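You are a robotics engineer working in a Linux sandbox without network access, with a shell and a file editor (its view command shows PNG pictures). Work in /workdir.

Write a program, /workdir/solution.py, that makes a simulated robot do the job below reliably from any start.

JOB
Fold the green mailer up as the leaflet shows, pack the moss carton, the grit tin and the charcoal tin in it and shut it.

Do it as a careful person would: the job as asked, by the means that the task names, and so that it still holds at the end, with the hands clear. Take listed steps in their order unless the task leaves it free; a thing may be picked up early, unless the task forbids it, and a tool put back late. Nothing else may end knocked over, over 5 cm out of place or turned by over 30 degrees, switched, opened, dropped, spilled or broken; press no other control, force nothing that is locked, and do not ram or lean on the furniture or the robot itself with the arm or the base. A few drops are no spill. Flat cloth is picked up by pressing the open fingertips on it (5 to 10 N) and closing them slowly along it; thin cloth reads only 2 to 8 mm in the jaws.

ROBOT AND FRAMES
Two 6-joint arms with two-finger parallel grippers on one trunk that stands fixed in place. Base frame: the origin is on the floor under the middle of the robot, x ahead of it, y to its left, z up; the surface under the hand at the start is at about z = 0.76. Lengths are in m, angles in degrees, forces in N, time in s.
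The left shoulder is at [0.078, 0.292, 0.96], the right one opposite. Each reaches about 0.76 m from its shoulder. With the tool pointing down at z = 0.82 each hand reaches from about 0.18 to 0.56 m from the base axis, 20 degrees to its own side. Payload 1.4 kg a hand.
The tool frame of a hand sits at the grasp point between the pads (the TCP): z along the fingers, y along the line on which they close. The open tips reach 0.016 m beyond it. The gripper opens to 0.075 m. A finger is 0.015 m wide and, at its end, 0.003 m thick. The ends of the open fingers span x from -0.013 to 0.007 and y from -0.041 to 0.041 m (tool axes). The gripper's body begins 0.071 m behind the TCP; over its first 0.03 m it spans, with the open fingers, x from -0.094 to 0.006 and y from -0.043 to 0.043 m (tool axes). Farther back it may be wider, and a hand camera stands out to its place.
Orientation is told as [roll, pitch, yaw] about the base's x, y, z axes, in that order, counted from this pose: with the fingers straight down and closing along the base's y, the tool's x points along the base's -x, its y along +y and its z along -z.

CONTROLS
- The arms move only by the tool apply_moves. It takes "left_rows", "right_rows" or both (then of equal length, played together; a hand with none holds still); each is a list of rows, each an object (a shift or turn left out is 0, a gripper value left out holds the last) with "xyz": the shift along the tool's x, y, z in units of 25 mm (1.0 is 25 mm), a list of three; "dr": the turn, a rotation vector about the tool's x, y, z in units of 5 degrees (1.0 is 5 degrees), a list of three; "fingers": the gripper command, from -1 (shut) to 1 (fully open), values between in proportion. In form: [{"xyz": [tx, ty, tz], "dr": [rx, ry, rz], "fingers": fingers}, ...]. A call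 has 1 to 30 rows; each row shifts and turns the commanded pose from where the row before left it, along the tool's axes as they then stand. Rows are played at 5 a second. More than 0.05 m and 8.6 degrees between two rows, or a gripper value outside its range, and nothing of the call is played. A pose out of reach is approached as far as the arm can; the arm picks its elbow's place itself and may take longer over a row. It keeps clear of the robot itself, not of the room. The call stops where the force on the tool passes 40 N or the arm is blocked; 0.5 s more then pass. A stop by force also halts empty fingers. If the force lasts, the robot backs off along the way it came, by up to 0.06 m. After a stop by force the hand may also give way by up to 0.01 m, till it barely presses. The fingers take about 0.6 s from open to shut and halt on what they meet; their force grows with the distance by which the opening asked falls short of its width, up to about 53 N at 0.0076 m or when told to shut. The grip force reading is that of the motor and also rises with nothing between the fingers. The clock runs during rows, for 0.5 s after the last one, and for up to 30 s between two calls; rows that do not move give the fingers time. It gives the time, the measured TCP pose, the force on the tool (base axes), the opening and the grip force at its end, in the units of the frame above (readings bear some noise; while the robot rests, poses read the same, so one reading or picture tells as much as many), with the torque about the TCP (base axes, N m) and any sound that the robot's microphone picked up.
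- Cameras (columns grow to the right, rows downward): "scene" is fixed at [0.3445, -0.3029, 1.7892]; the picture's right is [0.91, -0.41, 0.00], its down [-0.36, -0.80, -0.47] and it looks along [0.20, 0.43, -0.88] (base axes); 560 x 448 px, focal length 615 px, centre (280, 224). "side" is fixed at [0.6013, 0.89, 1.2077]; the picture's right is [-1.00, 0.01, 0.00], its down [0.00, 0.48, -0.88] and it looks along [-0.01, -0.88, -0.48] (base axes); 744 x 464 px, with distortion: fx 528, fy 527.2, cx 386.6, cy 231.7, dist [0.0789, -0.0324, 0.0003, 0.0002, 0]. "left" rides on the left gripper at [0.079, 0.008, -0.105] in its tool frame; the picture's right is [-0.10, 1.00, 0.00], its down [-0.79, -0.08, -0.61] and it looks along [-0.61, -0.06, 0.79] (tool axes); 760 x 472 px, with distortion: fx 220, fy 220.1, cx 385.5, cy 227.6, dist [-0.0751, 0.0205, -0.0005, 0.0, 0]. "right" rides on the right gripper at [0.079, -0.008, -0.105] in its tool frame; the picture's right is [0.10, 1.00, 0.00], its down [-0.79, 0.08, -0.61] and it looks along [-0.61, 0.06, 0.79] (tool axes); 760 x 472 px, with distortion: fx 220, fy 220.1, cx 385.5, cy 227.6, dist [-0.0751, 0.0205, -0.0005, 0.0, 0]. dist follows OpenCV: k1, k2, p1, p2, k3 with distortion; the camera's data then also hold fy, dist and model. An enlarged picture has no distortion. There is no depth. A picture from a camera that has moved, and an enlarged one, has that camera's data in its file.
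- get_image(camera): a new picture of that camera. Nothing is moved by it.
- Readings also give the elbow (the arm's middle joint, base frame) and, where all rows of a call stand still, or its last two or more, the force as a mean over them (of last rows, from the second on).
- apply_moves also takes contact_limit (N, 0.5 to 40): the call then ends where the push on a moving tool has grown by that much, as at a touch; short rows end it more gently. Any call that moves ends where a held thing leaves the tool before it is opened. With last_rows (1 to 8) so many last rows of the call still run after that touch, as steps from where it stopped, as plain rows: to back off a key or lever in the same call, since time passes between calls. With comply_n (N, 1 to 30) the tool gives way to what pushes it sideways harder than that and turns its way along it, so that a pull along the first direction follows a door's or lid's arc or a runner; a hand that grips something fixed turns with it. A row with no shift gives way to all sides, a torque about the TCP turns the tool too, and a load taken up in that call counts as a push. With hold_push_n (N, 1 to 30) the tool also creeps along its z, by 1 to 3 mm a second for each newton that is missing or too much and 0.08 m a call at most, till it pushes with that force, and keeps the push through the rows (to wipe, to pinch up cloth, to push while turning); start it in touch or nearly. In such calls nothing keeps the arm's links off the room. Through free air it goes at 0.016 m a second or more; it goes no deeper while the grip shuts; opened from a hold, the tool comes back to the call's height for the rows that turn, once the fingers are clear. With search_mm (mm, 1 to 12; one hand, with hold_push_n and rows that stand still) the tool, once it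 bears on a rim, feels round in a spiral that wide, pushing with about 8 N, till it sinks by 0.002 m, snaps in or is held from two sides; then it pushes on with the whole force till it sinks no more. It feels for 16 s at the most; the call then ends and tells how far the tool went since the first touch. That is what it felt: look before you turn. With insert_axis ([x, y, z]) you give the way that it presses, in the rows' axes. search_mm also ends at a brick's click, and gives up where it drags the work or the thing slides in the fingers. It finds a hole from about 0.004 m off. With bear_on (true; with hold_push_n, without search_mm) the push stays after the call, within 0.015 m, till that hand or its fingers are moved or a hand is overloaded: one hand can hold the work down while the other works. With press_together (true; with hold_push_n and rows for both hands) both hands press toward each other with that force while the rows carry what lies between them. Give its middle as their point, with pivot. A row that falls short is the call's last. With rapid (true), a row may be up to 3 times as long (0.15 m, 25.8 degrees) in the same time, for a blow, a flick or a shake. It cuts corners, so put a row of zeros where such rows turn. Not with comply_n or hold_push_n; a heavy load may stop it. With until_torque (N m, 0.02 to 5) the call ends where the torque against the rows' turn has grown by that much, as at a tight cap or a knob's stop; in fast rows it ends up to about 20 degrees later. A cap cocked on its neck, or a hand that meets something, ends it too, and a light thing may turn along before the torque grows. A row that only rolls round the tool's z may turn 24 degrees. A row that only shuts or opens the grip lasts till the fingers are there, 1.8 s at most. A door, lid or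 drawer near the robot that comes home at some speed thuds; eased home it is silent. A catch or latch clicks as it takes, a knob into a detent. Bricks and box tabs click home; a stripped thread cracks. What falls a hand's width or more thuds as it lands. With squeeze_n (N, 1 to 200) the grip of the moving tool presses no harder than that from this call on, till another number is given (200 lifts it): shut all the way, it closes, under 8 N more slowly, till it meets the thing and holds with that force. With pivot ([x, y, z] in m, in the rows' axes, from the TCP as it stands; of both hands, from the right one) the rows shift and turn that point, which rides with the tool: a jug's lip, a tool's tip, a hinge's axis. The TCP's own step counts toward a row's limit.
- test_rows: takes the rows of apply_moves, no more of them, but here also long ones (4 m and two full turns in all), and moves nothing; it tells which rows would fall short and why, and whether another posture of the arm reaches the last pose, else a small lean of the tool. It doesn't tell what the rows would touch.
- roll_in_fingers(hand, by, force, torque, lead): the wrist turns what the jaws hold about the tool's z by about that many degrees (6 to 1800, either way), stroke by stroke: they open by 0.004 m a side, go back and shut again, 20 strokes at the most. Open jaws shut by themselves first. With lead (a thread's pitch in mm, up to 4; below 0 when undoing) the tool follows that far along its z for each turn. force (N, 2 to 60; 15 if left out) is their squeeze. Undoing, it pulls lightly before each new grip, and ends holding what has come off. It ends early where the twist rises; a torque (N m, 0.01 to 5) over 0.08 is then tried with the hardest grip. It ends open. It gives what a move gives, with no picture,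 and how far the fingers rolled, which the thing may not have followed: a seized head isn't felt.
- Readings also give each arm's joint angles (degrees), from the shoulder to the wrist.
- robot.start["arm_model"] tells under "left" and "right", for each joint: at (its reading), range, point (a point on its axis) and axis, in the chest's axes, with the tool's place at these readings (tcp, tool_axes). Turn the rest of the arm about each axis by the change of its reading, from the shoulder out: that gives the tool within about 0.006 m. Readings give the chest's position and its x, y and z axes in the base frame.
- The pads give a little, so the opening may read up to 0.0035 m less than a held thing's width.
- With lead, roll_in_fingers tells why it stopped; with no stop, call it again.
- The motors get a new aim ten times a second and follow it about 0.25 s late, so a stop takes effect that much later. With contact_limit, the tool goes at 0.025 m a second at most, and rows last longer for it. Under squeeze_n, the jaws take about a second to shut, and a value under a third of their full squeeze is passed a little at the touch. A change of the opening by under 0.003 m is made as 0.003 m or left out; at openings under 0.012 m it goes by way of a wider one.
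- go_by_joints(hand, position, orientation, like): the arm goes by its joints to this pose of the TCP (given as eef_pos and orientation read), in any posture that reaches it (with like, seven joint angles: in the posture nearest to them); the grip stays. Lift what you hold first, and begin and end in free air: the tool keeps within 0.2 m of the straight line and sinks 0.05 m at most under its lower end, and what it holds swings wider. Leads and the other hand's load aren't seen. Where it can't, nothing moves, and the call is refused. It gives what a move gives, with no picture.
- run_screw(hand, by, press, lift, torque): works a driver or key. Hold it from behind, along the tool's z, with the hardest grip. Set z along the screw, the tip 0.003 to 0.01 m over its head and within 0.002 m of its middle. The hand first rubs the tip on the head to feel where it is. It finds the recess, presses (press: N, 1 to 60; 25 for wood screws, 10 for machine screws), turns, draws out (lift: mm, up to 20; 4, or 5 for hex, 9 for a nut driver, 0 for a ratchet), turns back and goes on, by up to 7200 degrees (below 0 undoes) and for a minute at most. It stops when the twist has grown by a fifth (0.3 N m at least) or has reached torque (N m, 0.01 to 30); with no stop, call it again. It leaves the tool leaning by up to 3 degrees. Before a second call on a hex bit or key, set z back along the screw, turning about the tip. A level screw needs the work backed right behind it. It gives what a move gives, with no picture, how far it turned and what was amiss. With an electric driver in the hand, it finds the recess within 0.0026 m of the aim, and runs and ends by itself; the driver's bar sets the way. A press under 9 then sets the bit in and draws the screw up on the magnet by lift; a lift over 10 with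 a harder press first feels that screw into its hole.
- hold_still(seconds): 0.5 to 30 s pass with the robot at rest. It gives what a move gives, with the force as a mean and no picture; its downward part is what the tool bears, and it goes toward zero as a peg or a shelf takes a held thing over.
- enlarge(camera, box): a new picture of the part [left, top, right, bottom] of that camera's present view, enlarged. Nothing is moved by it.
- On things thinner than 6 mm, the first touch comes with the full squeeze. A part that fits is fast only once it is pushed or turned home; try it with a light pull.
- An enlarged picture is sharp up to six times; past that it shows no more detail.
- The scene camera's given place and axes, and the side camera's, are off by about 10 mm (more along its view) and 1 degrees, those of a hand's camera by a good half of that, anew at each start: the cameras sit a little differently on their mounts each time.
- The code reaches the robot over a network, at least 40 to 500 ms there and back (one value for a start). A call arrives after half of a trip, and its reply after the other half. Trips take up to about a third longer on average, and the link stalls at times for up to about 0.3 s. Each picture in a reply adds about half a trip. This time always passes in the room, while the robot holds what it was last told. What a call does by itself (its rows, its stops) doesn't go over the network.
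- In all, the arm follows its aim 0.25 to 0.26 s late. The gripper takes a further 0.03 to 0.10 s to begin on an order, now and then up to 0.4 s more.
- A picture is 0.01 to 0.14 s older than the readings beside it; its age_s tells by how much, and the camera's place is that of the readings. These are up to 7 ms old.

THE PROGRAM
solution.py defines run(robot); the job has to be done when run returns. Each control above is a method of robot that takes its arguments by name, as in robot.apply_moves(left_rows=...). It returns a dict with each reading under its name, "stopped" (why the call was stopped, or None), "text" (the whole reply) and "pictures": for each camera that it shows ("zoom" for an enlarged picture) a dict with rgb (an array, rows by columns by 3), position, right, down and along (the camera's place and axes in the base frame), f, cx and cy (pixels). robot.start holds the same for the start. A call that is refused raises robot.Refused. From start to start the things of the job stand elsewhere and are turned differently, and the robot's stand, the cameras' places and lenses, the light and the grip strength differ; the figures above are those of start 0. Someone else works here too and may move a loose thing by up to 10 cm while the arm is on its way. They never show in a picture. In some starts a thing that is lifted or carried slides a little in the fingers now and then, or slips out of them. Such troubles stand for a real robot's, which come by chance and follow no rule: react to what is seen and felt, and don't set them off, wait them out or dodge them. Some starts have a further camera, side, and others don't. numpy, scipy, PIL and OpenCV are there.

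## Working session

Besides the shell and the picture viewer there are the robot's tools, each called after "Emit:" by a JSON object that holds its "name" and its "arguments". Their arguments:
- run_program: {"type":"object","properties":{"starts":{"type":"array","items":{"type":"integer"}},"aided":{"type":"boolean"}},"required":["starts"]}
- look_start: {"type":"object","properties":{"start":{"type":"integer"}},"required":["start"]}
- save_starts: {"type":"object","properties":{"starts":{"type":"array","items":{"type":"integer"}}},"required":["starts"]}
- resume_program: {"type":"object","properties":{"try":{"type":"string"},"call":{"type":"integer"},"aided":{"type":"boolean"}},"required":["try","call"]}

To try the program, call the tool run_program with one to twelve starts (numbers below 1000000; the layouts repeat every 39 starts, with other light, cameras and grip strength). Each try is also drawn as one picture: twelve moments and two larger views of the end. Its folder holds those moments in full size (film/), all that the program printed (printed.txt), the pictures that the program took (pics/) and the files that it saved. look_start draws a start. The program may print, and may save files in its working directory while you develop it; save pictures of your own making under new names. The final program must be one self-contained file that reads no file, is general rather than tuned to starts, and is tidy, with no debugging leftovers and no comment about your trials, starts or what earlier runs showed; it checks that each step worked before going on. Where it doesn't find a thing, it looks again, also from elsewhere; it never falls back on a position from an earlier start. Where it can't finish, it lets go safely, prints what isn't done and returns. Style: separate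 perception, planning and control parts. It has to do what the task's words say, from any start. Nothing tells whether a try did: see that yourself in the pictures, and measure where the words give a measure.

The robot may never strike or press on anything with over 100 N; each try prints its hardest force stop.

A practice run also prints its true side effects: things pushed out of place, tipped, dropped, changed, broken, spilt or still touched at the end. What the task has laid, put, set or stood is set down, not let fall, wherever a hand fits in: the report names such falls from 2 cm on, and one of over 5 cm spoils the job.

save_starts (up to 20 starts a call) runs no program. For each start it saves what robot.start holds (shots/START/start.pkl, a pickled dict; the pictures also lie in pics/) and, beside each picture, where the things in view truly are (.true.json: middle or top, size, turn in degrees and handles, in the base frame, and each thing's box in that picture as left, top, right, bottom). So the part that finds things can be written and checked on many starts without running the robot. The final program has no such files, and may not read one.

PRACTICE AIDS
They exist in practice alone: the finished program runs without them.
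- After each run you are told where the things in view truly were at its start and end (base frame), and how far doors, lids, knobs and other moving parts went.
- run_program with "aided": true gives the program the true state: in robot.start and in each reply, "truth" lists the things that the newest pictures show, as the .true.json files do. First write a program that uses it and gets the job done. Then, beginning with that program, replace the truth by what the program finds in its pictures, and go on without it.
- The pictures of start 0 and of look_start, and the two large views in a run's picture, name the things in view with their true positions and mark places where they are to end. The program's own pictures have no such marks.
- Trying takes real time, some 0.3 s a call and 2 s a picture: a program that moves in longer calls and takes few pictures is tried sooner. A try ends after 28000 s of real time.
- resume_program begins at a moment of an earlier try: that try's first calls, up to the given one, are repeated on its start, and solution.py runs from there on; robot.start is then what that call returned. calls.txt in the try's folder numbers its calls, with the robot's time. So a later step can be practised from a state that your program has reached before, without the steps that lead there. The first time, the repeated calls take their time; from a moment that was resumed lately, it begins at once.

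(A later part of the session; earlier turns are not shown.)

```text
truly, parts that move: green mailer left front ear turns from 90 (shut) to 0 (open) degrees: -0 at the start, -20.3 to 157.9 on the way, 89.5 at the end; green mailer front wall turns from 90 (shut) to 0 (open) degrees: 0 at the start, 0 to 145.4 on the way, 89.3 at the end; green mailer left outer wall turns from 90 (shut) to 0 (open) degrees: -0 at the start, -0 to 90 on the way, 89.6 at the end; green mailer left wall top turns from 90 (shut) to 0 (open) degrees: 0 at the start, -0.1 to 98.3 on the way, 89 at the end; green mailer left inner wall turns from 90 (shut) to 0 (open) degrees: 0 at the start, 0 to 110.6 on the way, 90.3 at the end; green mailer right front ear turns from 90 (shut) to 0 (open) degrees: -0 at the start, -20.3 to 157.3 on the way, 89.5 at the end; green mailer left back ear turns from 90 (shut) to 0 (open) degrees: 0 at the start, -0.7 to 147.2 on the way, 89.5 at the end; green mailer back wall turns from 90 (shut) to 0 (open) degrees: -0 at the start, -0.3 to 91.2 on the way, 91.1 at the end

start 44: the program ran to its end; ended at 1190 s after 664 calls; force stops 1, the hardest at 40 N; side effects: none; picture: runs/066_start44/film.png
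truly, at the start (base frame, m): green mailer middle [0.353, 0.237, 0.721], turned -64.0 degrees; moss carton middle [0.4, -0.132, 0.736], turned -63.0 degrees; green mailer inside top [0.356, 0.239, 0.723], turned -64.0 degrees; grit tin middle [0.471, -0.091, 0.735], turned -55.0 degrees; charcoal tin middle [0.329, -0.173, 0.736], turned -56.0 degrees; green mailer front wall middle [0.273, 0.198, 0.721], turned to 0.0 degrees (shut 90.0, open 0.0); plant guide card middle [0.224, -0.681, 0.829], turned -158.0 degrees; green mailer left outer wall middle [0.297, 0.35, 0.721], turned to -0.0 degrees (shut 90.0, open 0.0); green mailer left front ear middle [0.223, 0.302, 0.721], turned to -0.0 degrees (shut 90.0, open 0.0); green mailer back wall middle [0.433, 0.276, 0.721], turned to -0.0 degrees (shut 90.0, open 0.0); green mailer right front ear middle [0.324, 0.095, 0.721], turned to -0.0 degrees (shut 90.0, open 0.0); green mailer right outer wall middle [0.408, 0.124, 0.721], turned to -0.0 degrees (shut 90.0, open 0.0); green mailer left wall top middle [0.281, 0.382, 0.721], turned to 0.0 degrees (shut 90.0, open 0.0); green mailer left back ear middle [0.381, 0.379, 0.721], turned to 0.0 degrees (shut 90.0, open 0.0); green mailer right back ear middle [0.482, 0.172, 0.721], turned to 0.0 degrees (shut 90.0, open 0.0); green mailer right wall top middle [0.424, 0.092, 0.721], turned to 0.0 degrees (shut 90.0, open 0.0)
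truly, at the end (base frame, m): green mailer middle [0.439, 0.112, 0.721], turned -78.0 degrees; moss carton middle [0.458, 0.059, 0.733], turned -160.0 degrees; green mailer inside top [0.443, 0.112, 0.723], turned -78.0 degrees; grit tin middle [0.441, 0.111, 0.732], turned -169.0 degrees; charcoal tin middle [0.432, 0.167, 0.733], turned -58.0 degrees; green mailer left wall top middle [0.42, 0.2, 0.787], turned to 88.0 degrees (shut 90.0, open 0.0); green mailer left lid wing middle [0.419, 0.19, 0.776], turned to 93.1 degrees (shut 90.0, open 0.0); green mailer left front ear middle [0.389, 0.193, 0.753], turned to 89.5 degrees (shut 90.0, open 0.0); green mailer left outer wall middle [0.419, 0.203, 0.754], turned to 89.6 degrees (shut 90.0, open 0.0); green mailer left inner wall middle [0.42, 0.196, 0.755], turned to 91.3 degrees (shut 90.0, open 0.0); green mailer left back ear middle [0.45, 0.206, 0.752], turned to 89.5 degrees (shut 90.0, open 0.0); green mailer lid middle [0.441, 0.112, 0.799], turned to 75.9 degrees (shut 90.0, open 0.0); green mailer tuck flap middle [0.388, 0.1, 0.783], turned to 100.2 degrees (shut 90.0, open 0.0); green mailer front wall middle [0.383, 0.099, 0.754], turned to 89.2 degrees (shut 90.0, open 0.0); goods tray middle [0.4, -0.132, 0.725], turned -60.0 degrees; plant guide card middle [0.224, -0.681, 0.829], turned -158.0 degrees
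truly, parts that move: green mailer front wall turns from 90 (shut) to 0 (open) degrees: 0 at the start, 0 to 146.3 on the way, 89.2 at the end; green mailer left outer wall turns from 90 (shut) to 0 (open) degrees: -0 at the start, -0.2 to 90.3 on the way, 89.6 at the end; green mailer left front ear turns from 90 (shut) to 0 (open) degrees: -0 at the start, -22.8 to 157.4 on the way, 89.5 at the end; green mailer back wall turns from 90 (shut) to 0 (open) degrees: -0 at the start, -0.9 to 91.2 on the way, 90.4 at the end; green mailer right front ear turns from 90 (shut) to 0 (open) degrees: -0 at the start, -22.8 to 155 on the way, 89.5 at the end; green mailer right outer wall turns from 90 (shut) to 0 (open) degrees: -0 at the start, -0.1 to 90.4 on the way, 89.6 at the end; green mailer left wall top turns from 90 (shut) to 0 (open) degrees: 0 at the start, -0.3 to 98 on the way, 88 at the end; green mailer left back ear turns from 90 (shut) to 0 (open) degrees: 0 at the start, -0.7 to 152.9 on the way, 89.5 at the end

start 45: the program ran to its end; ended at 929 s after 575 calls; force stops 1, the hardest at 40 N; side effects: none; picture: runs/066_start45/film.png
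truly, at the start (base frame, m): green mailer middle [0.337, 0.258, 0.721], turned -63.0 degrees; moss carton middle [0.357, -0.161, 0.736], turned -14.0 degrees; green mailer inside top [0.34, 0.259, 0.723], turned -63.0 degrees; grit tin middle [0.373, -0.08, 0.735], turned -6.0 degrees; charcoal tin middle [0.341, -0.241, 0.736], turned -7.0 degrees; green mailer front wall middle [0.257, 0.218, 0.721], turned to 0.0 degrees (shut 90.0, open 0.0); green mailer right outer wall middle [0.393, 0.145, 0.721], turned to -0.0 degrees (shut 90.0, open 0.0); green mailer right front ear middle [0.31, 0.115, 0.721], turned to -0.0 degrees (shut 90.0, open 0.0); goods tray middle [0.357, -0.161, 0.725], turned -11.0 degrees; green mailer back wall middle [0.416, 0.298, 0.721], turned to -0.0 degrees (shut 90.0, open 0.0); green mailer right wall top middle [0.409, 0.113, 0.721], turned to 0.0 degrees (shut 90.0, open 0.0); green mailer right back ear middle [0.467, 0.194, 0.721], turned to 0.0 degrees (shut 90.0, open 0.0); green mailer right inner wall middle [0.425, 0.081, 0.721], turned to 0.0 degrees (shut 90.0, open 0.0); green mailer left outer wall middle [0.28, 0.37, 0.721], turned to -0.0 degrees (shut 90.0, open 0.0); green mailer left front ear middle [0.207, 0.321, 0.721], turned to -0.0 degrees (shut 90.0, open 0.0); green mailer left back ear middle [0.363, 0.4, 0.721], turned to 0.0 degrees (shut 90.0, open 0.0)
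truly, at the end (base frame, m): green mailer middle [0.391, 0.094, 0.721], turned -106.0 degrees; moss carton middle [0.385, 0.041, 0.733], turned -10.0 degrees; green mailer inside top [0.395, 0.093, 0.723], turned -106.0 degrees; grit tin middle [0.39, 0.09, 0.732], turned -17.0 degrees; charcoal tin middle [0.414, 0.143, 0.733], turned 75.0 degrees; green mailer left wall top middle [0.416, 0.181, 0.787], turned to 87.2 degrees (shut 90.0, open 0.0); green mailer left lid wing middle [0.409, 0.171, 0.777], turned to 97.0 degrees (shut 90.0, open 0.0); green mailer left front ear middle [0.385, 0.19, 0.753], turned to 89.5 degrees (shut 90.0, open 0.0); green mailer left outer wall middle [0.417, 0.184, 0.754], turned to 89.6 degrees (shut 90.0, open 0.0); green mailer left inner wall middle [0.415, 0.177, 0.755], turned to 92.2 degrees (shut 90.0, open 0.0); green mailer tuck flap middle [0.341, 0.109, 0.784], turned to 100.8 degrees (shut 90.0, open 0.0); goods tray middle [0.357, -0.161, 0.725], turned -11.0 degrees; green mailer left back ear middle [0.446, 0.172, 0.752], turned to 89.5 degrees (shut 90.0, open 0.0); green mailer lid middle [0.393, 0.094, 0.8], turned to 75.2 degrees (shut 90.0, open 0.0); green mailer front wall middle [0.336, 0.11, 0.754], turned to 88.9 degrees (shut 90.0, open 0.0); plant guide card middle [0.175, -0.681, 0.829], turned -158.0 degrees
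truly, parts that move: green mailer front wall turns from 90 (shut) to 0 (open) degrees: 0 at the start, 0 to 147.8 on the way, 88.9 at the end; green mailer right outer wall turns from 90 (shut) to 0 (open) degrees: -0 at the start, -0.1 to 90.4 on the way, 89.6 at the end; green mailer right front ear turns from 90 (shut) to 0 (open) degrees: -0 at the start, -27.3 to 156.3 on the way, 89.5 at the end; green mailer back wall turns from 90 (shut) to 0 (open) degrees: -0 at the start, -0.5 to 91.2 on the way, 90.9 at the end; green mailer right wall top turns from 90 (shut) to 0 (open) degrees: 0 at the start, -0.1 to 98.8 on the way, 88.1 at the end; green mailer right back ear turns from 90 (shut) to 0 (open) degrees: 0 at the start, -1.1 to 154.5 on the way, 89.5 at the end; green mailer right inner wall turns from 90 (shut) to 0 (open) degrees: 0 at the start, 0 to 108.1 on the way, 91.2 at the end; green mailer left outer wall turns from 90 (shut) to 0 (open) degrees: -0 at the start, -0.1 to 90 on the way, 89.6 at the end

start 46: the program ran to its end; ended at 305 s after 186 calls; force stops 0; side effects: refill is still touched; picture: runs/066_start46/film.png
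truly, at the start (base frame, m): green mailer middle [0.433, 0.141, 0.721], turned -29.0 degrees; moss carton middle [0.467, -0.271, 0.736], turned -51.0 degrees; green mailer inside top [0.434, 0.144, 0.723], turned -29.0 degrees; grit tin middle [0.528, -0.216, 0.735], turned -43.0 degrees; charcoal tin middle [0.406, -0.325, 0.736], turned -44.0 degrees; green mailer left front ear middle [0.289, 0.12, 0.721], turned to -0.0 degrees (shut 90.0, open 0.0); goods tray middle [0.467, -0.271, 0.725], turned -48.0 degrees; green mailer front wall middle [0.389, 0.063, 0.721], turned to 0.0 degrees (shut 90.0, open 0.0); green mailer left outer wall middle [0.322, 0.202, 0.721], turned to -0.0 degrees (shut 90.0, open 0.0); green mailer left wall top middle [0.291, 0.219, 0.721], turned to -0.0 degrees (shut 90.0, open 0.0); green mailer left inner wall middle [0.26, 0.236, 0.721], turned to -0.0 degrees (shut 90.0, open 0.0); green mailer right front ear middle [0.49, 0.008, 0.721], turned to -0.0 degrees (shut 90.0, open 0.0); green mailer left back ear middle [0.375, 0.273, 0.721], turned to 0.0 degrees (shut 90.0, open 0.0); green mailer back wall middle [0.476, 0.219, 0.721], turned to -0.0 degrees (shut 90.0, open 0.0); green mailer right outer wall middle [0.543, 0.079, 0.721], turned to -0.0 degrees (shut 90.0, open 0.0); green mailer right wall top middle [0.574, 0.062, 0.721], turned to 0.0 degrees (shut 90.0, open 0.0)
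truly, at the end (base frame, m): green mailer middle [0.414, 0.135, 0.721], turned -29.0 degrees; moss carton middle [0.467, -0.271, 0.736], turned -51.0 degrees; green mailer inside top [0.416, 0.138, 0.723], turned -29.0 degrees; grit tin middle [0.528, -0.216, 0.735], turned -43.0 degrees; charcoal tin middle [0.406, -0.325, 0.736], turned -44.0 degrees; green mailer back wall middle [0.457, 0.213, 0.721], turned to 0.0 degrees (shut 90.0, open 0.0); green mailer front wall middle [0.37, 0.058, 0.725], turned to 5.9 degrees (shut 90.0, open 0.0); green mailer right front ear middle [0.471, 0.002, 0.725], turned to 0.1 degrees (shut 90.0, open 0.0); green mailer left outer wall middle [0.304, 0.197, 0.722], turned to 0.0 degrees (shut 90.0, open 0.0); green mailer left back ear middle [0.356, 0.268, 0.722], turned to 0.1 degrees (shut 90.0, open 0.0); green mailer right outer wall middle [0.523, 0.073, 0.722], turned to 0.0 degrees (shut 90.0, open 0.0); green mailer left wall top middle [0.273, 0.214, 0.722], turned to -0.0 degrees (shut 90.0, open 0.0); green mailer left front ear middle [0.27, 0.115, 0.725], turned to 0.0 degrees (shut 90.0, open 0.0); green mailer right wall top middle [0.555, 0.055, 0.722], turned to -0.0 degrees (shut 90.0, open 0.0); green mailer lid middle [0.5, 0.289, 0.722], turned to -0.0 degrees (shut 90.0, open 0.0); green mailer right back ear middle [0.557, 0.155, 0.722], turned to 0.0 degrees (shut 90.0, open 0.0)
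truly, parts that move: green mailer left front ear turns from 90 (shut) to 0 (open) degrees: -0 at the start, -0 to -0 on the way, 0 at the end; green mailer front wall turns from 90 (shut) to 0 (open) degrees: 0 at the start, 0 to 6.5 on the way, 5.9 at the end; green mailer left outer wall turns from 90 (shut) to 0 (open) degrees: -0 at the start, -0 to 0.1 on the way, 0 at the end; green mailer left wall top turns from 90 (shut) to 0 (open) degrees: -0 at the start, -0 to -0 on the way, -0 at the end; green mailer left inner wall turns from 90 (shut) to 0 (open) degrees: -0 at the start, -0 to -0 on the way, -0 at the end; green mailer right front ear turns from 90 (shut) to 0 (open) degrees: -0 at the start, -0 to 0.1 on the way, 0.1 at the end; green mailer left back ear turns from 90 (shut) to 0 (open) degrees: 0 at the start, 0 to 0.1 on the way, 0.1 at the end; green mailer back wall turns from 90 (shut) to 0 (open) degrees: -0 at the start, -0 to -0 on the way, 0 at the end

start 50: the program ran to its end; ended at 678 s after 423 calls; force stops 0; side effects: none; picture: runs/066_start50/film.png
truly, at the start (base frame, m): green mailer middle [0.362, 0.157, 0.721], turned -102.0 degrees; moss carton middle [0.433, -0.202, 0.736], turned -33.0 degrees; green mailer inside top [0.366, 0.156, 0.723], turned -102.0 degrees; grit tin middle [0.474, -0.131, 0.735], turned -25.0 degrees; charcoal tin middle [0.392, -0.273, 0.736], turned -26.0 degrees; green mailer right front ear middle [0.253, 0.062, 0.721], turned to -0.0 degrees (shut 90.0, open 0.0); green mailer front wall middle [0.275, 0.174, 0.721], turned to 0.0 degrees (shut 90.0, open 0.0); green mailer right outer wall middle [0.336, 0.033, 0.721], turned to -0.0 degrees (shut 90.0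, open 0.0); green mailer right wall top middle [0.329, -0.002, 0.721], turned to 0.0 degrees (shut 90.0, open 0.0); green mailer right inner wall middle [0.322, -0.037, 0.721], turned to 0.0 degrees (shut 90.0, open 0.0); goods tray middle [0.433, -0.202, 0.725], turned -30.0 degrees; green mailer right back ear middle [0.424, 0.026, 0.721], turned to 0.0 degrees (shut 90.0, open 0.0); green mailer back wall middle [0.449, 0.139, 0.721], turned to -0.0 degrees (shut 90.0, open 0.0); green mailer left front ear middle [0.299, 0.287, 0.721], turned to -0.0 degrees (shut 90.0, open 0.0); green mailer left outer wall middle [0.387, 0.28, 0.721], turned to -0.0 degrees (shut 90.0, open 0.0); green mailer left wall top middle [0.394, 0.315, 0.721], turned to 0.0 degrees (shut 90.0, open 0.0)
truly, at the end (base frame, m): green mailer middle [0.413, 0.085, 0.721], turned -82.0 degrees; moss carton middle [0.433, -0.202, 0.736], turned -33.0 degrees; green mailer inside top [0.416, 0.086, 0.723], turned -82.0 degrees; grit tin middle [0.474, -0.131, 0.735], turned -25.0 degrees; charcoal tin middle [0.392, -0.273, 0.736], turned -26.0 degrees; green mailer left lid wing middle [0.481, 0.202, 0.838], turned to 0.9 degrees (shut 90.0, open 0.0); green mailer left inner wall middle [0.385, 0.28, 0.723], turned to 0.9 degrees (shut 90.0, open 0.0); green mailer left wall top middle [0.39, 0.245, 0.722], turned to 0.8 degrees (shut 90.0, open 0.0); green mailer left front ear middle [0.367, 0.169, 0.754], turned to 91.3 degrees (shut 90.0, open 0.0); green mailer left back ear middle [0.439, 0.182, 0.757], turned to 84.4 degrees (shut 90.0, open 0.0); green mailer left outer wall middle [0.395, 0.21, 0.722], turned to 0.2 degrees (shut 90.0, open 0.0); goods tray middle [0.433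, -0.202, 0.725], turned -30.0 degrees; green mailer tuck flap middle [0.517, 0.1, 0.919], turned to -0.5 degrees (shut 90.0, open 0.0); green mailer lid middle [0.496, 0.097, 0.838], turned to -1.1 degrees (shut 90.0, open 0.0); green mailer front wall middle [0.355, 0.077, 0.754], turned to 86.8 degrees (shut 90.0, open 0.0); green mailer right wall top middle [0.431, -0.047, 0.776], turned to 51.0 degrees (shut 90.0, open 0.0)
truly, parts that move: green mailer right front ear turns from 90 (shut) to 0 (open) degrees: -0 at the start, -20.1 to 156 on the way, 88.8 at the end; green mailer front wall turns from 90 (shut) to 0 (open) degrees: 0 at the start, 0 to 145.3 on the way, 86.8 at the end; green mailer right outer wall turns from 90 (shut) to 0 (open) degrees: -0 at the start, -0.1 to 90.5 on the way, 53.2 at the end; green mailer right wall top turns from 90 (shut) to 0 (open) degrees: 0 at the start, 0 to 98 on the way, 51 at the end; green mailer right inner wall turns from 90 (shut) to 0 (open) degrees: 0 at the start, 0 to 94.6 on the way, 57.8 at the end; green mailer right back ear turns from 90 (shut) to 0 (open) degrees: 0 at the start, -1 to 157.7 on the way, 90.6 at the end; green mailer back wall turns from 90 (shut) to 0 (open) degrees: -0 at the start, -0.2 to 88.4 on the way, 76.9 at the end; green mailer left front ear turns from 90 (shut) to 0 (open) degrees: -0 at the start, -20.1 to 158.4 on the way, 91.3 at the end

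start 51: the program ran to its end; ended at 981 s after 505 calls; force stops 0; side effects: none; picture: runs/066_start51/film.png
truly, at the start (base frame, m): green mailer middle [0.431, 0.264, 0.721], turned -76.0 degrees; moss carton middle [0.412, -0.195, 0.736], turned -76.0 degrees; green mailer inside top [0.435, 0.265, 0.723], turned -76.0 degrees; grit tin middle [0.49, -0.171, 0.735], turned -68.0 degrees; charcoal tin middle [0.334, -0.22, 0.736], turned -69.0 degrees; goods tray middle [0.412, -0.195, 0.725], turned -73.0 degrees; green mailer front wall middle [0.345, 0.242, 0.721], turned to 0.0 degrees (shut 90.0, open 0.0); green mailer right front ear middle [0.374, 0.131, 0.721], turned to -0.0 degrees (shut 90.0, open 0.0); green mailer right outer wall middle [0.462, 0.141, 0.721], turned to -0.0 degrees (shut 90.0, open 0.0); green mailer left front ear middle [0.319, 0.354, 0.721], turned to -0.0 degrees (shut 90.0, open 0.0); green mailer right wall top middle [0.471, 0.107, 0.721], turned to 0.0 degrees (shut 90.0, open 0.0); green mailer right inner wall middle [0.479, 0.072, 0.721], turned to 0.0 degrees (shut 90.0, open 0.0); green mailer left outer wall middle [0.401, 0.386, 0.721], turned to -0.0 degrees (shut 90.0, open 0.0); green mailer back wall middle [0.518, 0.285, 0.721], turned to -0.0 degrees (shut 90.0, open 0.0); green mailer right back ear middle [0.544, 0.173, 0.721], turned to 0.0 degrees (shut 90.0, open 0.0); green mailer left wall top middle [0.392, 0.421, 0.721], turned to 0.0 degrees (shut 90.0, open 0.0)
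truly, at the end (base frame, m): green mailer middle [0.447, 0.136, 0.721], turned -66.0 degrees; moss carton middle [0.412, -0.195, 0.736], turned -76.0 degrees; green mailer inside top [0.451, 0.138, 0.723], turned -66.0 degrees; grit tin middle [0.49, -0.171, 0.735], turned -68.0 degrees; charcoal tin middle [0.334, -0.22, 0.736], turned -69.0 degrees; green mailer left lid wing middle [0.456, 0.257, 0.842], turned to 0.0 degrees (shut 90.0, open 0.0); green mailer tuck flap middle [0.501, 0.161, 0.925], turned to 0.5 degrees (shut 90.0, open 0.0); green mailer left inner wall middle [0.367, 0.316, 0.723], turned to 0.2 degrees (shut 90.0, open 0.0); green mailer left wall top middle [0.381, 0.284, 0.722], turned to 0.7 degrees (shut 90.0, open 0.0); green mailer left front ear middle [0.381, 0.206, 0.753], turned to 89.8 degrees (shut 90.0, open 0.0); green mailer left back ear middle [0.439, 0.232, 0.753], turned to 88.2 degrees (shut 90.0, open 0.0); green mailer lid middle [0.5, 0.16, 0.841], turned to -1.4 degrees (shut 90.0, open 0.0); green mailer left outer wall middle [0.396, 0.252, 0.722], turned to 0.4 degrees (shut 90.0, open 0.0); goods tray middle [0.412, -0.195, 0.725], turned -73.0 degrees; green mailer front wall middle [0.395, 0.113, 0.754], turned to 88.8 degrees (shut 90.0, open 0.0); green mailer back wall middle [0.498, 0.159, 0.754], turned to 90.1 degrees (shut 90.0, open 0.0)
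truly, parts that move: green mailer front wall turns from 90 (shut) to 0 (open) degrees: 0 at the start, 0 to 144.4 on the way, 88.8 at the end; green mailer right front ear turns from 90 (shut) to 0 (open) degrees: -0 at the start, -17.5 to 157.7 on the way, 89.5 at the end; green mailer right outer wall turns from 90 (shut) to 0 (open) degrees: -0 at the start, -0.1 to 90.4 on the way, 89.6 at the end; green mailer left front ear turns from 90 (shut) to 0 (open) degrees: -0 at the start, -17.5 to 157.2 on the way, 89.8 at the end; green mailer right wall top turns from 90 (shut) to 0 (open) degrees: 0 at the start, 0 to 97.9 on the way, 90.9 at the end; green mailer right inner wall turns from 90 (shut) to 0 (open) degrees: 0 at the start, 0 to 101.7 on the way, 88.5 at the end; green mailer left outer wall turns from 90 (shut) to 0 (open) degrees: -0 at the start, -0 to 10.9 on the way, 0.4 at the end; green mailer back wall turns from 90 (shut) to 0 (open) degrees: -0 at the start, -0.2 to 90.3 on the way, 90.1 at the end

start 54: the program ran to its end; ended at 991 s after 586 calls; force stops 1, the hardest at 40 N; side effects: none; picture: runs/066_start54/film.png
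truly, at the start (base frame, m): green mailer middle [0.3, 0.289, 0.721], turned -96.0 degrees; moss carton middle [0.314, -0.078, 0.736], turned -110.0 degrees; green mailer inside top [0.304, 0.289, 0.723], turned -96.0 degrees; grit tin middle [0.393, -0.101, 0.735], turned -102.0 degrees; charcoal tin middle [0.236, -0.054, 0.736], turned -103.0 degrees; green mailer right inner wall middle [0.279, 0.093, 0.721], turned to 0.0 degrees (shut 90.0, open 0.0); goods tray middle [0.314, -0.078, 0.725], turned -107.0 degrees; green mailer right wall top middle [0.282, 0.128, 0.721], turned to 0.0 degrees (shut 90.0, open 0.0); green mailer right outer wall middle [0.286, 0.164, 0.721], turned to -0.0 degrees (shut 90.0, open 0.0); green mailer right front ear middle [0.2, 0.184, 0.721], turned to -0.0 degrees (shut 90.0, open 0.0); green mailer right back ear middle [0.375, 0.165, 0.721], turned to 0.0 degrees (shut 90.0, open 0.0); green mailer back wall middle [0.389, 0.279, 0.721], turned to -0.0 degrees (shut 90.0, open 0.0); green mailer front wall middle [0.212, 0.299, 0.721], turned to 0.0 degrees (shut 90.0, open 0.0); green mailer left outer wall middle [0.314, 0.414, 0.721], turned to -0.0 degrees (shut 90.0, open 0.0); green mailer right lid wing middle [0.464, 0.165, 0.721], turned to 0.0 degrees (shut 90.0, open 0.0); green mailer left back ear middle [0.4, 0.394, 0.721], turned to 0.0 degrees (shut 90.0, open 0.0)
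truly, at the end (base frame, m): green mailer middle [0.398, 0.107, 0.721], turned -93.0 degrees; moss carton middle [0.402, 0.051, 0.733], turned -175.0 degrees; green mailer inside top [0.402, 0.106, 0.723], turned -93.0 degrees; grit tin middle [0.405, 0.097, 0.732], turned -179.0 degrees; charcoal tin middle [0.411, 0.161, 0.733], turned 173.0 degrees; green mailer left wall top middle [0.402, 0.197, 0.787], turned to 90.1 degrees (shut 90.0, open 0.0); green mailer left lid wing middle [0.399, 0.187, 0.775], turned to 93.2 degrees (shut 90.0, open 0.0); green mailer left front ear middle [0.371, 0.198, 0.753], turned to 89.5 degrees (shut 90.0, open 0.0); green mailer left outer wall middle [0.403, 0.2, 0.754], turned to 89.6 degrees (shut 90.0, open 0.0); green mailer left inner wall middle [0.402, 0.193, 0.755], turned to 89.2 degrees (shut 90.0, open 0.0); green mailer left back ear middle [0.434, 0.195, 0.752], turned to 89.5 degrees (shut 90.0, open 0.0); green mailer tuck flap middle [0.346, 0.109, 0.782], turned to 100.0 degrees (shut 90.0, open 0.0); green mailer lid middle [0.401, 0.107, 0.799], turned to 76.7 degrees (shut 90.0, open 0.0); plant guide card middle [0.174, -0.631, 0.829], turned -158.0 degrees; green mailer front wall middle [0.342, 0.109, 0.754], turned to 89.4 degrees (shut 90.0, open 0.0); clip jar clip middle [0.279, -0.72, 0.882], turned to 150.0 degrees (shut 0.0, open 150.0)
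truly, parts that move: green mailer right inner wall turns from 90 (shut) to 0 (open) degrees: 0 at the start, 0 to 109.9 on the way, 91.8 at the end; green mailer right wall top turns from 90 (shut) to 0 (open) degrees: 0 at the start, -0.1 to 97.9 on the way, 87.6 at the end; green mailer right outer wall turns from 90 (shut) to 0 (open) degrees: -0 at the start, -0.1 to 90.4 on the way, 89.6 at the end; green mailer right front ear turns from 90 (shut) to 0 (open) degrees: -0 at the start, -16.9 to 151.8 on the way, 89.5 at the end; green mailer right back ear turns from 90 (shut) to 0 (open) degrees: 0 at the start, -0.2 to 158.1 on the way, 89.5 at the end; green mailer back wall turns from 90 (shut) to 0 (open) degrees: -0 at the start, -0.2 to 91.2 on the way, 90.5 at the end; green mailer front wall turns from 90 (shut) to 0 (open) degrees: 0 at the start, 0 to 144.1 on the way, 89.4 at the end; green mailer left outer wall turns from 90 (shut) to 0 (open) degrees: -0 at the start, -0 to 90 on the way, 89.6 at the end

start 58: the program ran to its end; ended at 995 s after 536 calls; force stops 0; side effects: none; picture: runs/066_start58/film.png
truly, at the start (base frame, m): green mailer middle [0.347, 0.003, 0.721], turned -59.0 degrees; moss carton middle [0.398, -0.287, 0.736], turned -82.0 degrees; green mailer inside top [0.35, 0.005, 0.723], turned -59.0 degrees; grit tin middle [0.479, -0.272, 0.735], turned -74.0 degrees; charcoal tin middle [0.318, -0.303, 0.736], turned -75.0 degrees; green mailer left front ear middle [0.213, 0.058, 0.721], turned to -0.0 degrees (shut 90.0, open 0.0); green mailer front wall middle [0.27, -0.042, 0.721], turned to 0.0 degrees (shut 90.0, open 0.0); green mailer left outer wall middle [0.283, 0.112,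 0.721], turned to -0.0 degrees (shut 90.0, open 0.0); green mailer left wall top middle [0.264, 0.143, 0.721], turned to -0.0 degrees (shut 90.0, open 0.0); green mailer left inner wall middle [0.247, 0.173, 0.721], turned to 0.0 degrees (shut 90.0, open 0.0); green mailer left back ear middle [0.364, 0.147, 0.721], turned to 0.0 degrees (shut 90.0, open 0.0); green mailer back wall middle [0.424, 0.049, 0.721], turned to -0.0 degrees (shut 90.0, open 0.0); green mailer right front ear middle [0.33, -0.14, 0.721], turned to -0.0 degrees (shut 90.0, open 0.0); green mailer right outer wall middle [0.411, -0.105, 0.721], turned to -0.0 degrees (shut 90.0, open 0.0); green mailer right back ear middle [0.481, -0.051, 0.721], turned to 0.0 degrees (shut 90.0, open 0.0); green mailer left lid wing middle [0.445, 0.184, 0.721], turned to 0.0 degrees (shut 90.0, open 0.0)
truly, at the end (base frame, m): green mailer middle [0.414, -0.049, 0.721], turned -92.0 degrees; moss carton middle [0.414, -0.102, 0.733], turned -178.0 degrees; green mailer inside top [0.418, -0.049, 0.723], turned -92.0 degrees; grit tin middle [0.419, -0.055, 0.732], turned 176.0 degrees; charcoal tin middle [0.424, 0.003, 0.733], turned -99.0 degrees; goods tray middle [0.398, -0.287, 0.725], turned -79.0 degrees; green mailer right wall top middle [0.411, -0.139, 0.787], turned to 89.0 degrees (shut 90.0, open 0.0); green mailer right front ear middle [0.379, -0.138, 0.753], turned to 89.5 degrees (shut 90.0, open 0.0); green mailer right outer wall middle [0.411, -0.143, 0.754], turned to 89.6 degrees (shut 90.0, open 0.0); green mailer right lid wing middle [0.413, -0.131, 0.76], turned to 91.5 degrees (shut 90.0, open 0.0); green mailer right inner wall middle [0.411, -0.136, 0.755], turned to 90.4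 degrees (shut 90.0, open 0.0); green mailer right back ear middle [0.442, -0.14, 0.752], turned to 89.5 degrees (shut 90.0, open 0.0); green mailer lid middle [0.415, -0.049, 0.784], turned to 91.5 degrees (shut 90.0, open 0.0); green mailer front wall middle [0.357, -0.047, 0.754], turned to 89.4 degrees (shut 90.0, open 0.0); green mailer tuck flap middle [0.361, -0.047, 0.753], turned to 88.1 degrees (shut 90.0, open 0.0); green mailer back wall middle [0.47, -0.051, 0.754], turned to 90.9 degrees (shut 90.0, open 0.0)
truly, parts that move: green mailer left front ear turns from 90 (shut) to 0 (open) degrees: -0 at the start, -14.9 to 157.8 on the way, 89.5 at the end; green mailer front wall turns from 90 (shut) to 0 (open) degrees: 0 at the start, 0 to 143.6 on the way, 89.4 at the end; green mailer left outer wall turns from 90 (shut) to 0 (open) degrees: -0 at the start, -0 to 90 on the way, 89.6 at the end; green mailer left wall top turns from 90 (shut) to 0 (open) degrees: -0 at the start, -0.1 to 98.3 on the way, 88.5 at the end; green mailer left inner wall turns from 90 (shut) to 0 (open) degrees: 0 at the start, 0 to 111.4 on the way, 90.8 at the end; green mailer left back ear turns from 90 (shut) to 0 (open) degrees: 0 at the start, -0.7 to 150.1 on the way, 89.5 at the end; green mailer back wall turns from 90 (shut) to 0 (open) degrees: -0 at the start, -0.2 to 91.2 on the way, 90.9 at the end; green mailer right front ear turns from 90 (shut) to 0 (open) degrees: -0 at the start, -14.9 to 157.5 on the way, 89.5 at the end

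start 59: the program ran to its end; ended at 1020 s after 585 calls; force stops 0; side effects: none; picture: runs/066_start59/film.png
truly, at the start (base frame, m): green mailer middle [0.402, 0.104, 0.721], turned -87.0 degrees; moss carton middle [0.341, -0.272, 0.736], turned 6.0 degrees; green mailer inside top [0.406, 0.104, 0.723], turned -87.0 degrees; grit tin middle [0.328, -0.191, 0.735], turned 14.0 degrees; charcoal tin middle [0.353, -0.353, 0.736], turned 13.0 degrees; goods tray middle [0.341, -0.272, 0.725], turned 9.0 degrees; green mailer front wall middle [0.314, 0.099, 0.721], turned to 0.0 degrees (shut 90.0, open 0.0); green mailer right front ear middle [0.321, -0.016, 0.721], turned to -0.0 degrees (shut 90.0, open 0.0); green mailer right inner wall middle [0.413, -0.093, 0.721], turned to 0.0 degrees (shut 90.0, open 0.0); green mailer right wall top middle [0.411, -0.058, 0.721], turned to 0.0 degrees (shut 90.0, open 0.0); green mailer right outer wall middle [0.409, -0.022, 0.721], turned to -0.0 degrees (shut 90.0, open 0.0); green mailer left front ear middle [0.308, 0.214, 0.721], turned to -0.0 degrees (shut 90.0, open 0.0); green mailer left outer wall middle [0.395, 0.23, 0.721], turned to -0.0 degrees (shut 90.0, open 0.0); green mailer right back ear middle [0.496, -0.006, 0.721], turned to 0.0 degrees (shut 90.0, open 0.0); green mailer back wall middle [0.491, 0.109, 0.721], turned to -0.0 degrees (shut 90.0, open 0.0); green mailer left wall top middle [0.393, 0.266, 0.721], turned to 0.0 degrees (shut 90.0, open 0.0)
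truly, at the end (base frame, m): green mailer middle [0.411, -0.004, 0.721], turned -91.0 degrees; moss carton middle [0.413, -0.056, 0.733], turned 4.0 degrees; green mailer inside top [0.415, -0.004, 0.723], turned -91.0 degrees; grit tin middle [0.413, -0.005, 0.732], turned 0.0 degrees; charcoal tin middle [0.421, 0.051, 0.733], turned 138.0 degrees; goods tray middle [0.341, -0.272, 0.725], turned 9.0 degrees; green mailer right wall top middle [0.409, -0.094, 0.787], turned to 88.6 degrees (shut 90.0, open 0.0); green mailer right front ear middle [0.377, -0.094, 0.753], turned to 89.5 degrees (shut 90.0, open 0.0); green mailer right outer wall middle [0.409, -0.098, 0.754], turned to 89.6 degrees (shut 90.0, open 0.0); green mailer right inner wall middle [0.409, -0.091, 0.755], turned to 90.8 degrees (shut 90.0, open 0.0); green mailer right lid wing middle [0.41, -0.085, 0.76], turned to 93.0 degrees (shut 90.0, open 0.0); green mailer right back ear middle [0.44, -0.095, 0.752], turned to 89.5 degrees (shut 90.0, open 0.0); green mailer left wall top middle [0.413, 0.086, 0.787], turned to 88.2 degrees (shut 90.0, open 0.0); green mailer left front ear middle [0.381, 0.087, 0.753], turned to 89.5 degrees (shut 90.0, open 0.0); green mailer left outer wall middle [0.413, 0.089, 0.754], turned to 89.6 degrees (shut 90.0, open 0.0); green mailer left lid wing middle [0.414, 0.078, 0.76], turned to 89.9 degrees (shut 90.0, open 0.0)
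truly, parts that move: green mailer front wall turns from 90 (shut) to 0 (open) degrees: 0 at the start, 0 to 143.3 on the way, 89.2 at the end; green mailer right front ear turns from 90 (shut) to 0 (open) degrees: -0 at the start, -14.4 to 158.5 on the way, 89.5 at the end; green mailer right inner wall turns from 90 (shut) to 0 (open) degrees: 0 at the start, 0 to 109.1 on the way, 90.8 at the end; green mailer right wall top turns from 90 (shut) to 0 (open) degrees: 0 at the start, 0 to 97.9 on the way, 88.6 at the end; green mailer right outer wall turns from 90 (shut) to 0 (open) degrees: -0 at the start, -0.1 to 90.5 on the way, 89.6 at the end; green mailer left front ear turns from 90 (shut) to 0 (open) degrees: -0 at the start, -14.4 to 157.4 on the way, 89.5 at the end; green mailer left outer wall turns from 90 (shut) to 0 (open) degrees: -0 at the start, -0 to 89.9 on the way, 89.6 at the end; green mailer right back ear turns from 90 (shut) to 0 (open) degrees: 0 at the start, -0.4 to 155.3 on the way, 89.5 at the end

start 60: the program ran to its end; ended at 949 s after 557 calls; force stops 0; side effects: none; picture: runs/066_start60/film.png
truly, at the start (base frame, m): green mailer middle [0.362, 0.154, 0.721], turned -75.0 degrees; moss carton middle [0.316, -0.241, 0.736], turned 94.0 degrees; green mailer inside top [0.366, 0.155, 0.723], turned -75.0 degrees; grit tin middle [0.234, -0.25, 0.735], turned 102.0 degrees; charcoal tin middle [0.397, -0.231, 0.736], turned 101.0 degrees; green mailer front wall middle [0.277, 0.13, 0.721], turned to 0.0 degrees (shut 90.0, open 0.0); goods tray middle [0.316, -0.241, 0.725], turned 97.0 degrees; green mailer right front ear middle [0.308, 0.02, 0.721], turned to -0.0 degrees (shut 90.0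, open 0.0); green mailer right outer wall middle [0.395, 0.032, 0.721], turned to -0.0 degrees (shut 90.0, open 0.0); green mailer left front ear middle [0.247, 0.242, 0.721], turned to -0.0 degrees (shut 90.0, open 0.0); green mailer right wall top middle [0.405, -0.002, 0.721], turned to 0.0 degrees (shut 90.0, open 0.0); green mailer right inner wall middle [0.414, -0.036, 0.721], turned to 0.0 degrees (shut 90.0, open 0.0); green mailer left outer wall middle [0.329, 0.275, 0.721], turned to -0.0 degrees (shut 90.0, open 0.0); green mailer back wall middle [0.448, 0.177, 0.721], turned to -0.0 degrees (shut 90.0, open 0.0); green mailer right back ear middle [0.477, 0.066, 0.721], turned to 0.0 degrees (shut 90.0, open 0.0); green mailer left wall top middle [0.319, 0.31, 0.721], turned to 0.0 degrees (shut 90.0, open 0.0)
truly, at the end (base frame, m): green mailer middle [0.392, 0.018, 0.721], turned -98.0 degrees; moss carton middle [0.39, -0.035, 0.733], turned 177.0 degrees; green mailer inside top [0.396, 0.018, 0.723], turned -98.0 degrees; grit tin middle [0.396, 0.013, 0.732], turned 172.0 degrees; charcoal tin middle [0.407, 0.071, 0.733], turned 134.0 degrees; goods tray middle [0.316, -0.241, 0.725], turned 97.0 degrees; green mailer left wall top middle [0.404, 0.108, 0.787], turned to 90.1 degrees (shut 90.0, open 0.0); green mailer left front ear middle [0.373, 0.112, 0.753], turned to 89.5 degrees (shut 90.0, open 0.0); green mailer right wall top middle [0.381, -0.071, 0.787], turned to 88.4 degrees (shut 90.0, open 0.0); green mailer left outer wall middle [0.405, 0.111, 0.754], turned to 89.6 degrees (shut 90.0, open 0.0); green mailer left lid wing middle [0.404, 0.099, 0.76], turned to 91.5 degrees (shut 90.0, open 0.0); green mailer left inner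 wall middle [0.404, 0.104, 0.755], turned to 89.3 degrees (shut 90.0, open 0.0); green mailer left back ear middle [0.435, 0.104, 0.752], turned to 89.5 degrees (shut 90.0, open 0.0); green mailer right outer wall middle [0.38, -0.074, 0.754], turned to 89.6 degrees (shut 90.0, open 0.0); green mailer right front ear middle [0.349, -0.067, 0.753], turned to 89.5 degrees (shut 90.0, open 0.0); green mailer right inner wall middle [0.381, -0.067, 0.755], turned to 91.0 degrees (shut 90.0, open 0.0)
truly, parts that move: green mailer front wall turns from 90 (shut) to 0 (open) degrees: 0 at the start, 0 to 142.4 on the way, 89.4 at the end; green mailer right front ear turns from 90 (shut) to 0 (open) degrees: -0 at the start, -12.5 to 157.5 on the way, 89.5 at the end; green mailer right outer wall turns from 90 (shut) to 0 (open) degrees: -0 at the start, -0.1 to 90.4 on the way, 89.6 at the end; green mailer left front ear turns from 90 (shut) to 0 (open) degrees: -0 at the start, -12.5 to 159.2 on the way, 89.5 at the end; green mailer right wall top turns from 90 (shut) to 0 (open) degrees: 0 at the start, -0.1 to 95.7 on the way, 88.4 at the end; green mailer right inner wall turns from 90 (shut) to 0 (open) degrees: 0 at the start, 0 to 104.5 on the way, 91 at the end; green mailer left outer wall turns from 90 (shut) to 0 (open) degrees: -0 at the start, -0 to 90 on the way, 89.6 at the end; green mailer back wall turns from 90 (shut) to 0 (open) degrees: -0 at the start, -0.2 to 91.2 on the way, 90.9 at the end
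```

```bash
cd /workdir; rm -rf src_066; cp -r src src_066; ./sm 066
```

```text
--- runs/066_start39/
fmag0 rfw38 [STOP 43 (left hand): the force on the tool passed] [FAILED 43 Bump(stopped in row 15 (left hand): force on tool passed its limit at 40 N (readings are from after stop); commanded pos] [RECOVER 43] rfw54 [STOP 59 (left hand): the force on the tool passed] [FAILED 59 Bump(stopped in row 14 (left hand): force on tool passed its limit at 40 N (readings are from after stop); commanded pos] [RECOVER 59] rfw70 smwb109 ll130 rbw157 sfwu175 tlbe182 tlfe208 trbe216 trfe243 rrsw251 lriw263 [FAILED 288 NoWay(a pose is out of reach) [roll_over, latch, follow, follow]] [RECOVER 288] smwb303 lriw317 [FAILED 346 (tabs have not clicked into their slots) [roll_over]] [RECOVER 346] [OVER 360 605s real 2260]
--- runs/066_start40/
fmag0 rfw38 smwb89 ll110 rbw137 sfwu155 tlbe162 tlfe189 trbe196 trfe223 rrsw232 lriw244 rlsw282 lliw303 fg330 pmc332 pgt351 [STOP 357 (right hand): the held thing left the tool;] [FAILED 357 Bump(stopped in row 6 (right hand): held thing left tool; commanded pose is now measured one) [pack, put_down, go, trav] [RECOVER 357] fg368 pgt370 pgt386 pct405 btf424 brw449 blw472 sl514 [DONE 551 924s real 3284]
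--- runs/066_start43/
fmag0 rfw38 smwb85 ll106 rbw133 sfwu152 tlbe160 tlfe186 trbe193 trfe221 rrsw229 lriw241 rlsw279 lliw300 fg328 pmc330 pgt349 pct368 btf387 brw412 blw435 sl477 [DONE 512 878s real 3184]
--- runs/066_start44/
fmag0 rfw39 smwb103 ll124 [STOP 138 (left hand): the force on the tool passed] [FAILED 138 Bump(stopped in row 1 (left hand): force on tool passed its limit at 40 N (readings are from after stop); commanded pos] [RECOVER 138] ll154 ll177 rbw207 sfwu226 tlbe233 tlfe258 trbe266 trfe293 rrsw301 lriw313 [FAILED 313 NoWay(no hand gets at place) [roll_over, options, ranked]] [RECOVER 313] smwb328 lriw340 rlsw395 lliw416 fg444 pmc446 pgt465 pct484 btf503 brw530 blw554 [FAILED 562 NoWay(no hand gets at place) [curl_wing, hold_rim, wing_options, finger_options, ranked]] [RECOVER 562] smwb567 blw579 sl621 [DONE 664 1187s real 3997]
--- runs/066_start45/
fmag0 rfw38 [STOP 60 (left hand): the force on the tool passed] [FAILED 60 Bump(stopped in row 12 (left hand): force on tool passed its limit at 40 N (readings are from after stop); commanded pos] [RECOVER 60] rfw71 smwb95 ll116 rbw143 sfwu162 tlbe169 tlfe194 trbe202 trfe229 rrsw236 lriw248 [FAILED 248 NoWay(no hand gets at place) [roll_over, options, ranked]] [RECOVER 248] smwb263 lriw277 rlsw332 lliw353 fg380 pmc382 pgt401 pct420 btf440 brw465 blw488 [FAILED 489 Bump(a pose was out of reach) [curl_wing, hold_rim, release, park, go, travel, play]] [RECOVER 489] blw501 sl535 [FAILED 565 Bump(fingers are held back) [shut, run]] [RECOVER 565] [OVER 575 929s real 3351]
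--- runs/066_start46/
fmag0 rfw38 rfw99 rfw128 rfw157 [OVER 186 304s real 970]
--- runs/066_start50/
fmag0 rfw38 smwb91 ll112 rbw139 sfwu158 tlbe165 tlfe190 trbe198 trfe225 rrsw233 lriw245 [FAILED 271 Bump(a pose was out of reach) [roll_over, latch, follow, follow, play]] [RECOVER 271] lriw287 [FAILED 312 (tabs have not clicked into their slots) [roll_over]] [RECOVER 312] smwb327 lriw341 [FAILED 370 (tabs have not clicked into their slots) [roll_over]] [RECOVER 370] lriw384 [FAILED 409 (tabs have not clicked into their slots) [roll_over]] [RECOVER 409] [OVER 423 677s real 2512]
--- runs/066_start51/
fmag0 rfw38 smwb103 ll124 rbw151 sfwu170 tlbe178 tlfe204 trbe211 trfe239 rrsw247 lriw259 [FAILED 285 Bump(a pose was out of reach) [roll_over, latch, follow, follow, play]] [RECOVER 285] lriw302 [FAILED 355 (tabs have not clicked into their slots) [roll_over]] [RECOVER 355] lriw370 [FAILED 423 (tabs have not clicked into their slots) [roll_over]] [RECOVER 423] lriw438 [FAILED 491 (tabs have not clicked into their slots) [roll_over]] [RECOVER 491] [OVER 505 980s real 3579]
--- runs/066_start54/
fmag0 rfw39 [STOP 70 (left hand): the force on the tool passed] [FAILED 70 Bump(stopped in row 18 (left hand): force on tool passed its limit at 40 N (readings are from after stop); commanded pos] [RECOVER 70] rfw81 [FAILED 107 NoWay(no hand gets at place) [raise_front, first_of]] [RECOVER 107] rfw112 smwb149 ll170 rbw197 sfwu215 tlbe222 tlfe247 trbe255 trfe283 rrsw290 lriw302 rlsw340 lliw361 fg386 pmc388 pgt407 pct426 pct442 btf461 brw486 blw509 sl551 [DONE 586 990s real 3531]
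--- runs/066_start58/
fmag0 rfw38 smwb97 ll116 rbw143 sfwu162 tlbe170 tlfe197 trbe204 trfe230 rrsw238 lriw250 rlsw288 lliw309 fg336 pmc338 pgt357 pct376 btf395 brw420 blw443 sl486 sl523 [DONE 536 993s real 3337]
--- runs/066_start59/
fmag0 rfw38 smwb74 ll95 rbw122 sfwu141 tlbe149 tlfe174 trbe181 trfe209 rrsw217 lriw229 [FAILED 255 Bump(a pose was out of reach) [roll_over, latch, follow, follow, play]] [RECOVER 255] lriw271 rlsw306 lliw327 fg354 pmc356 pmc372 pgt391 pgt407 [FAILED 409 Moved(grit tin has been moved) [pack, pick_up]] [RECOVER 409] fg418 pgt420 pct439 btf458 brw483 blw506 sl548 [DONE 585 1019s real 3759]
--- runs/066_start60/
fmag0 rfw38 smwb101 ll122 rbw149 sfwu168 tlbe175 tlfe201 trbe209 trfe238 rrsw245 lriw257 rlsw295 lliw316 fg342 pmc344 pgt363 pgt379 pct398 btf417 brw442 blw465 sl507 sl544 [DONE 557 948s real 3398]
```

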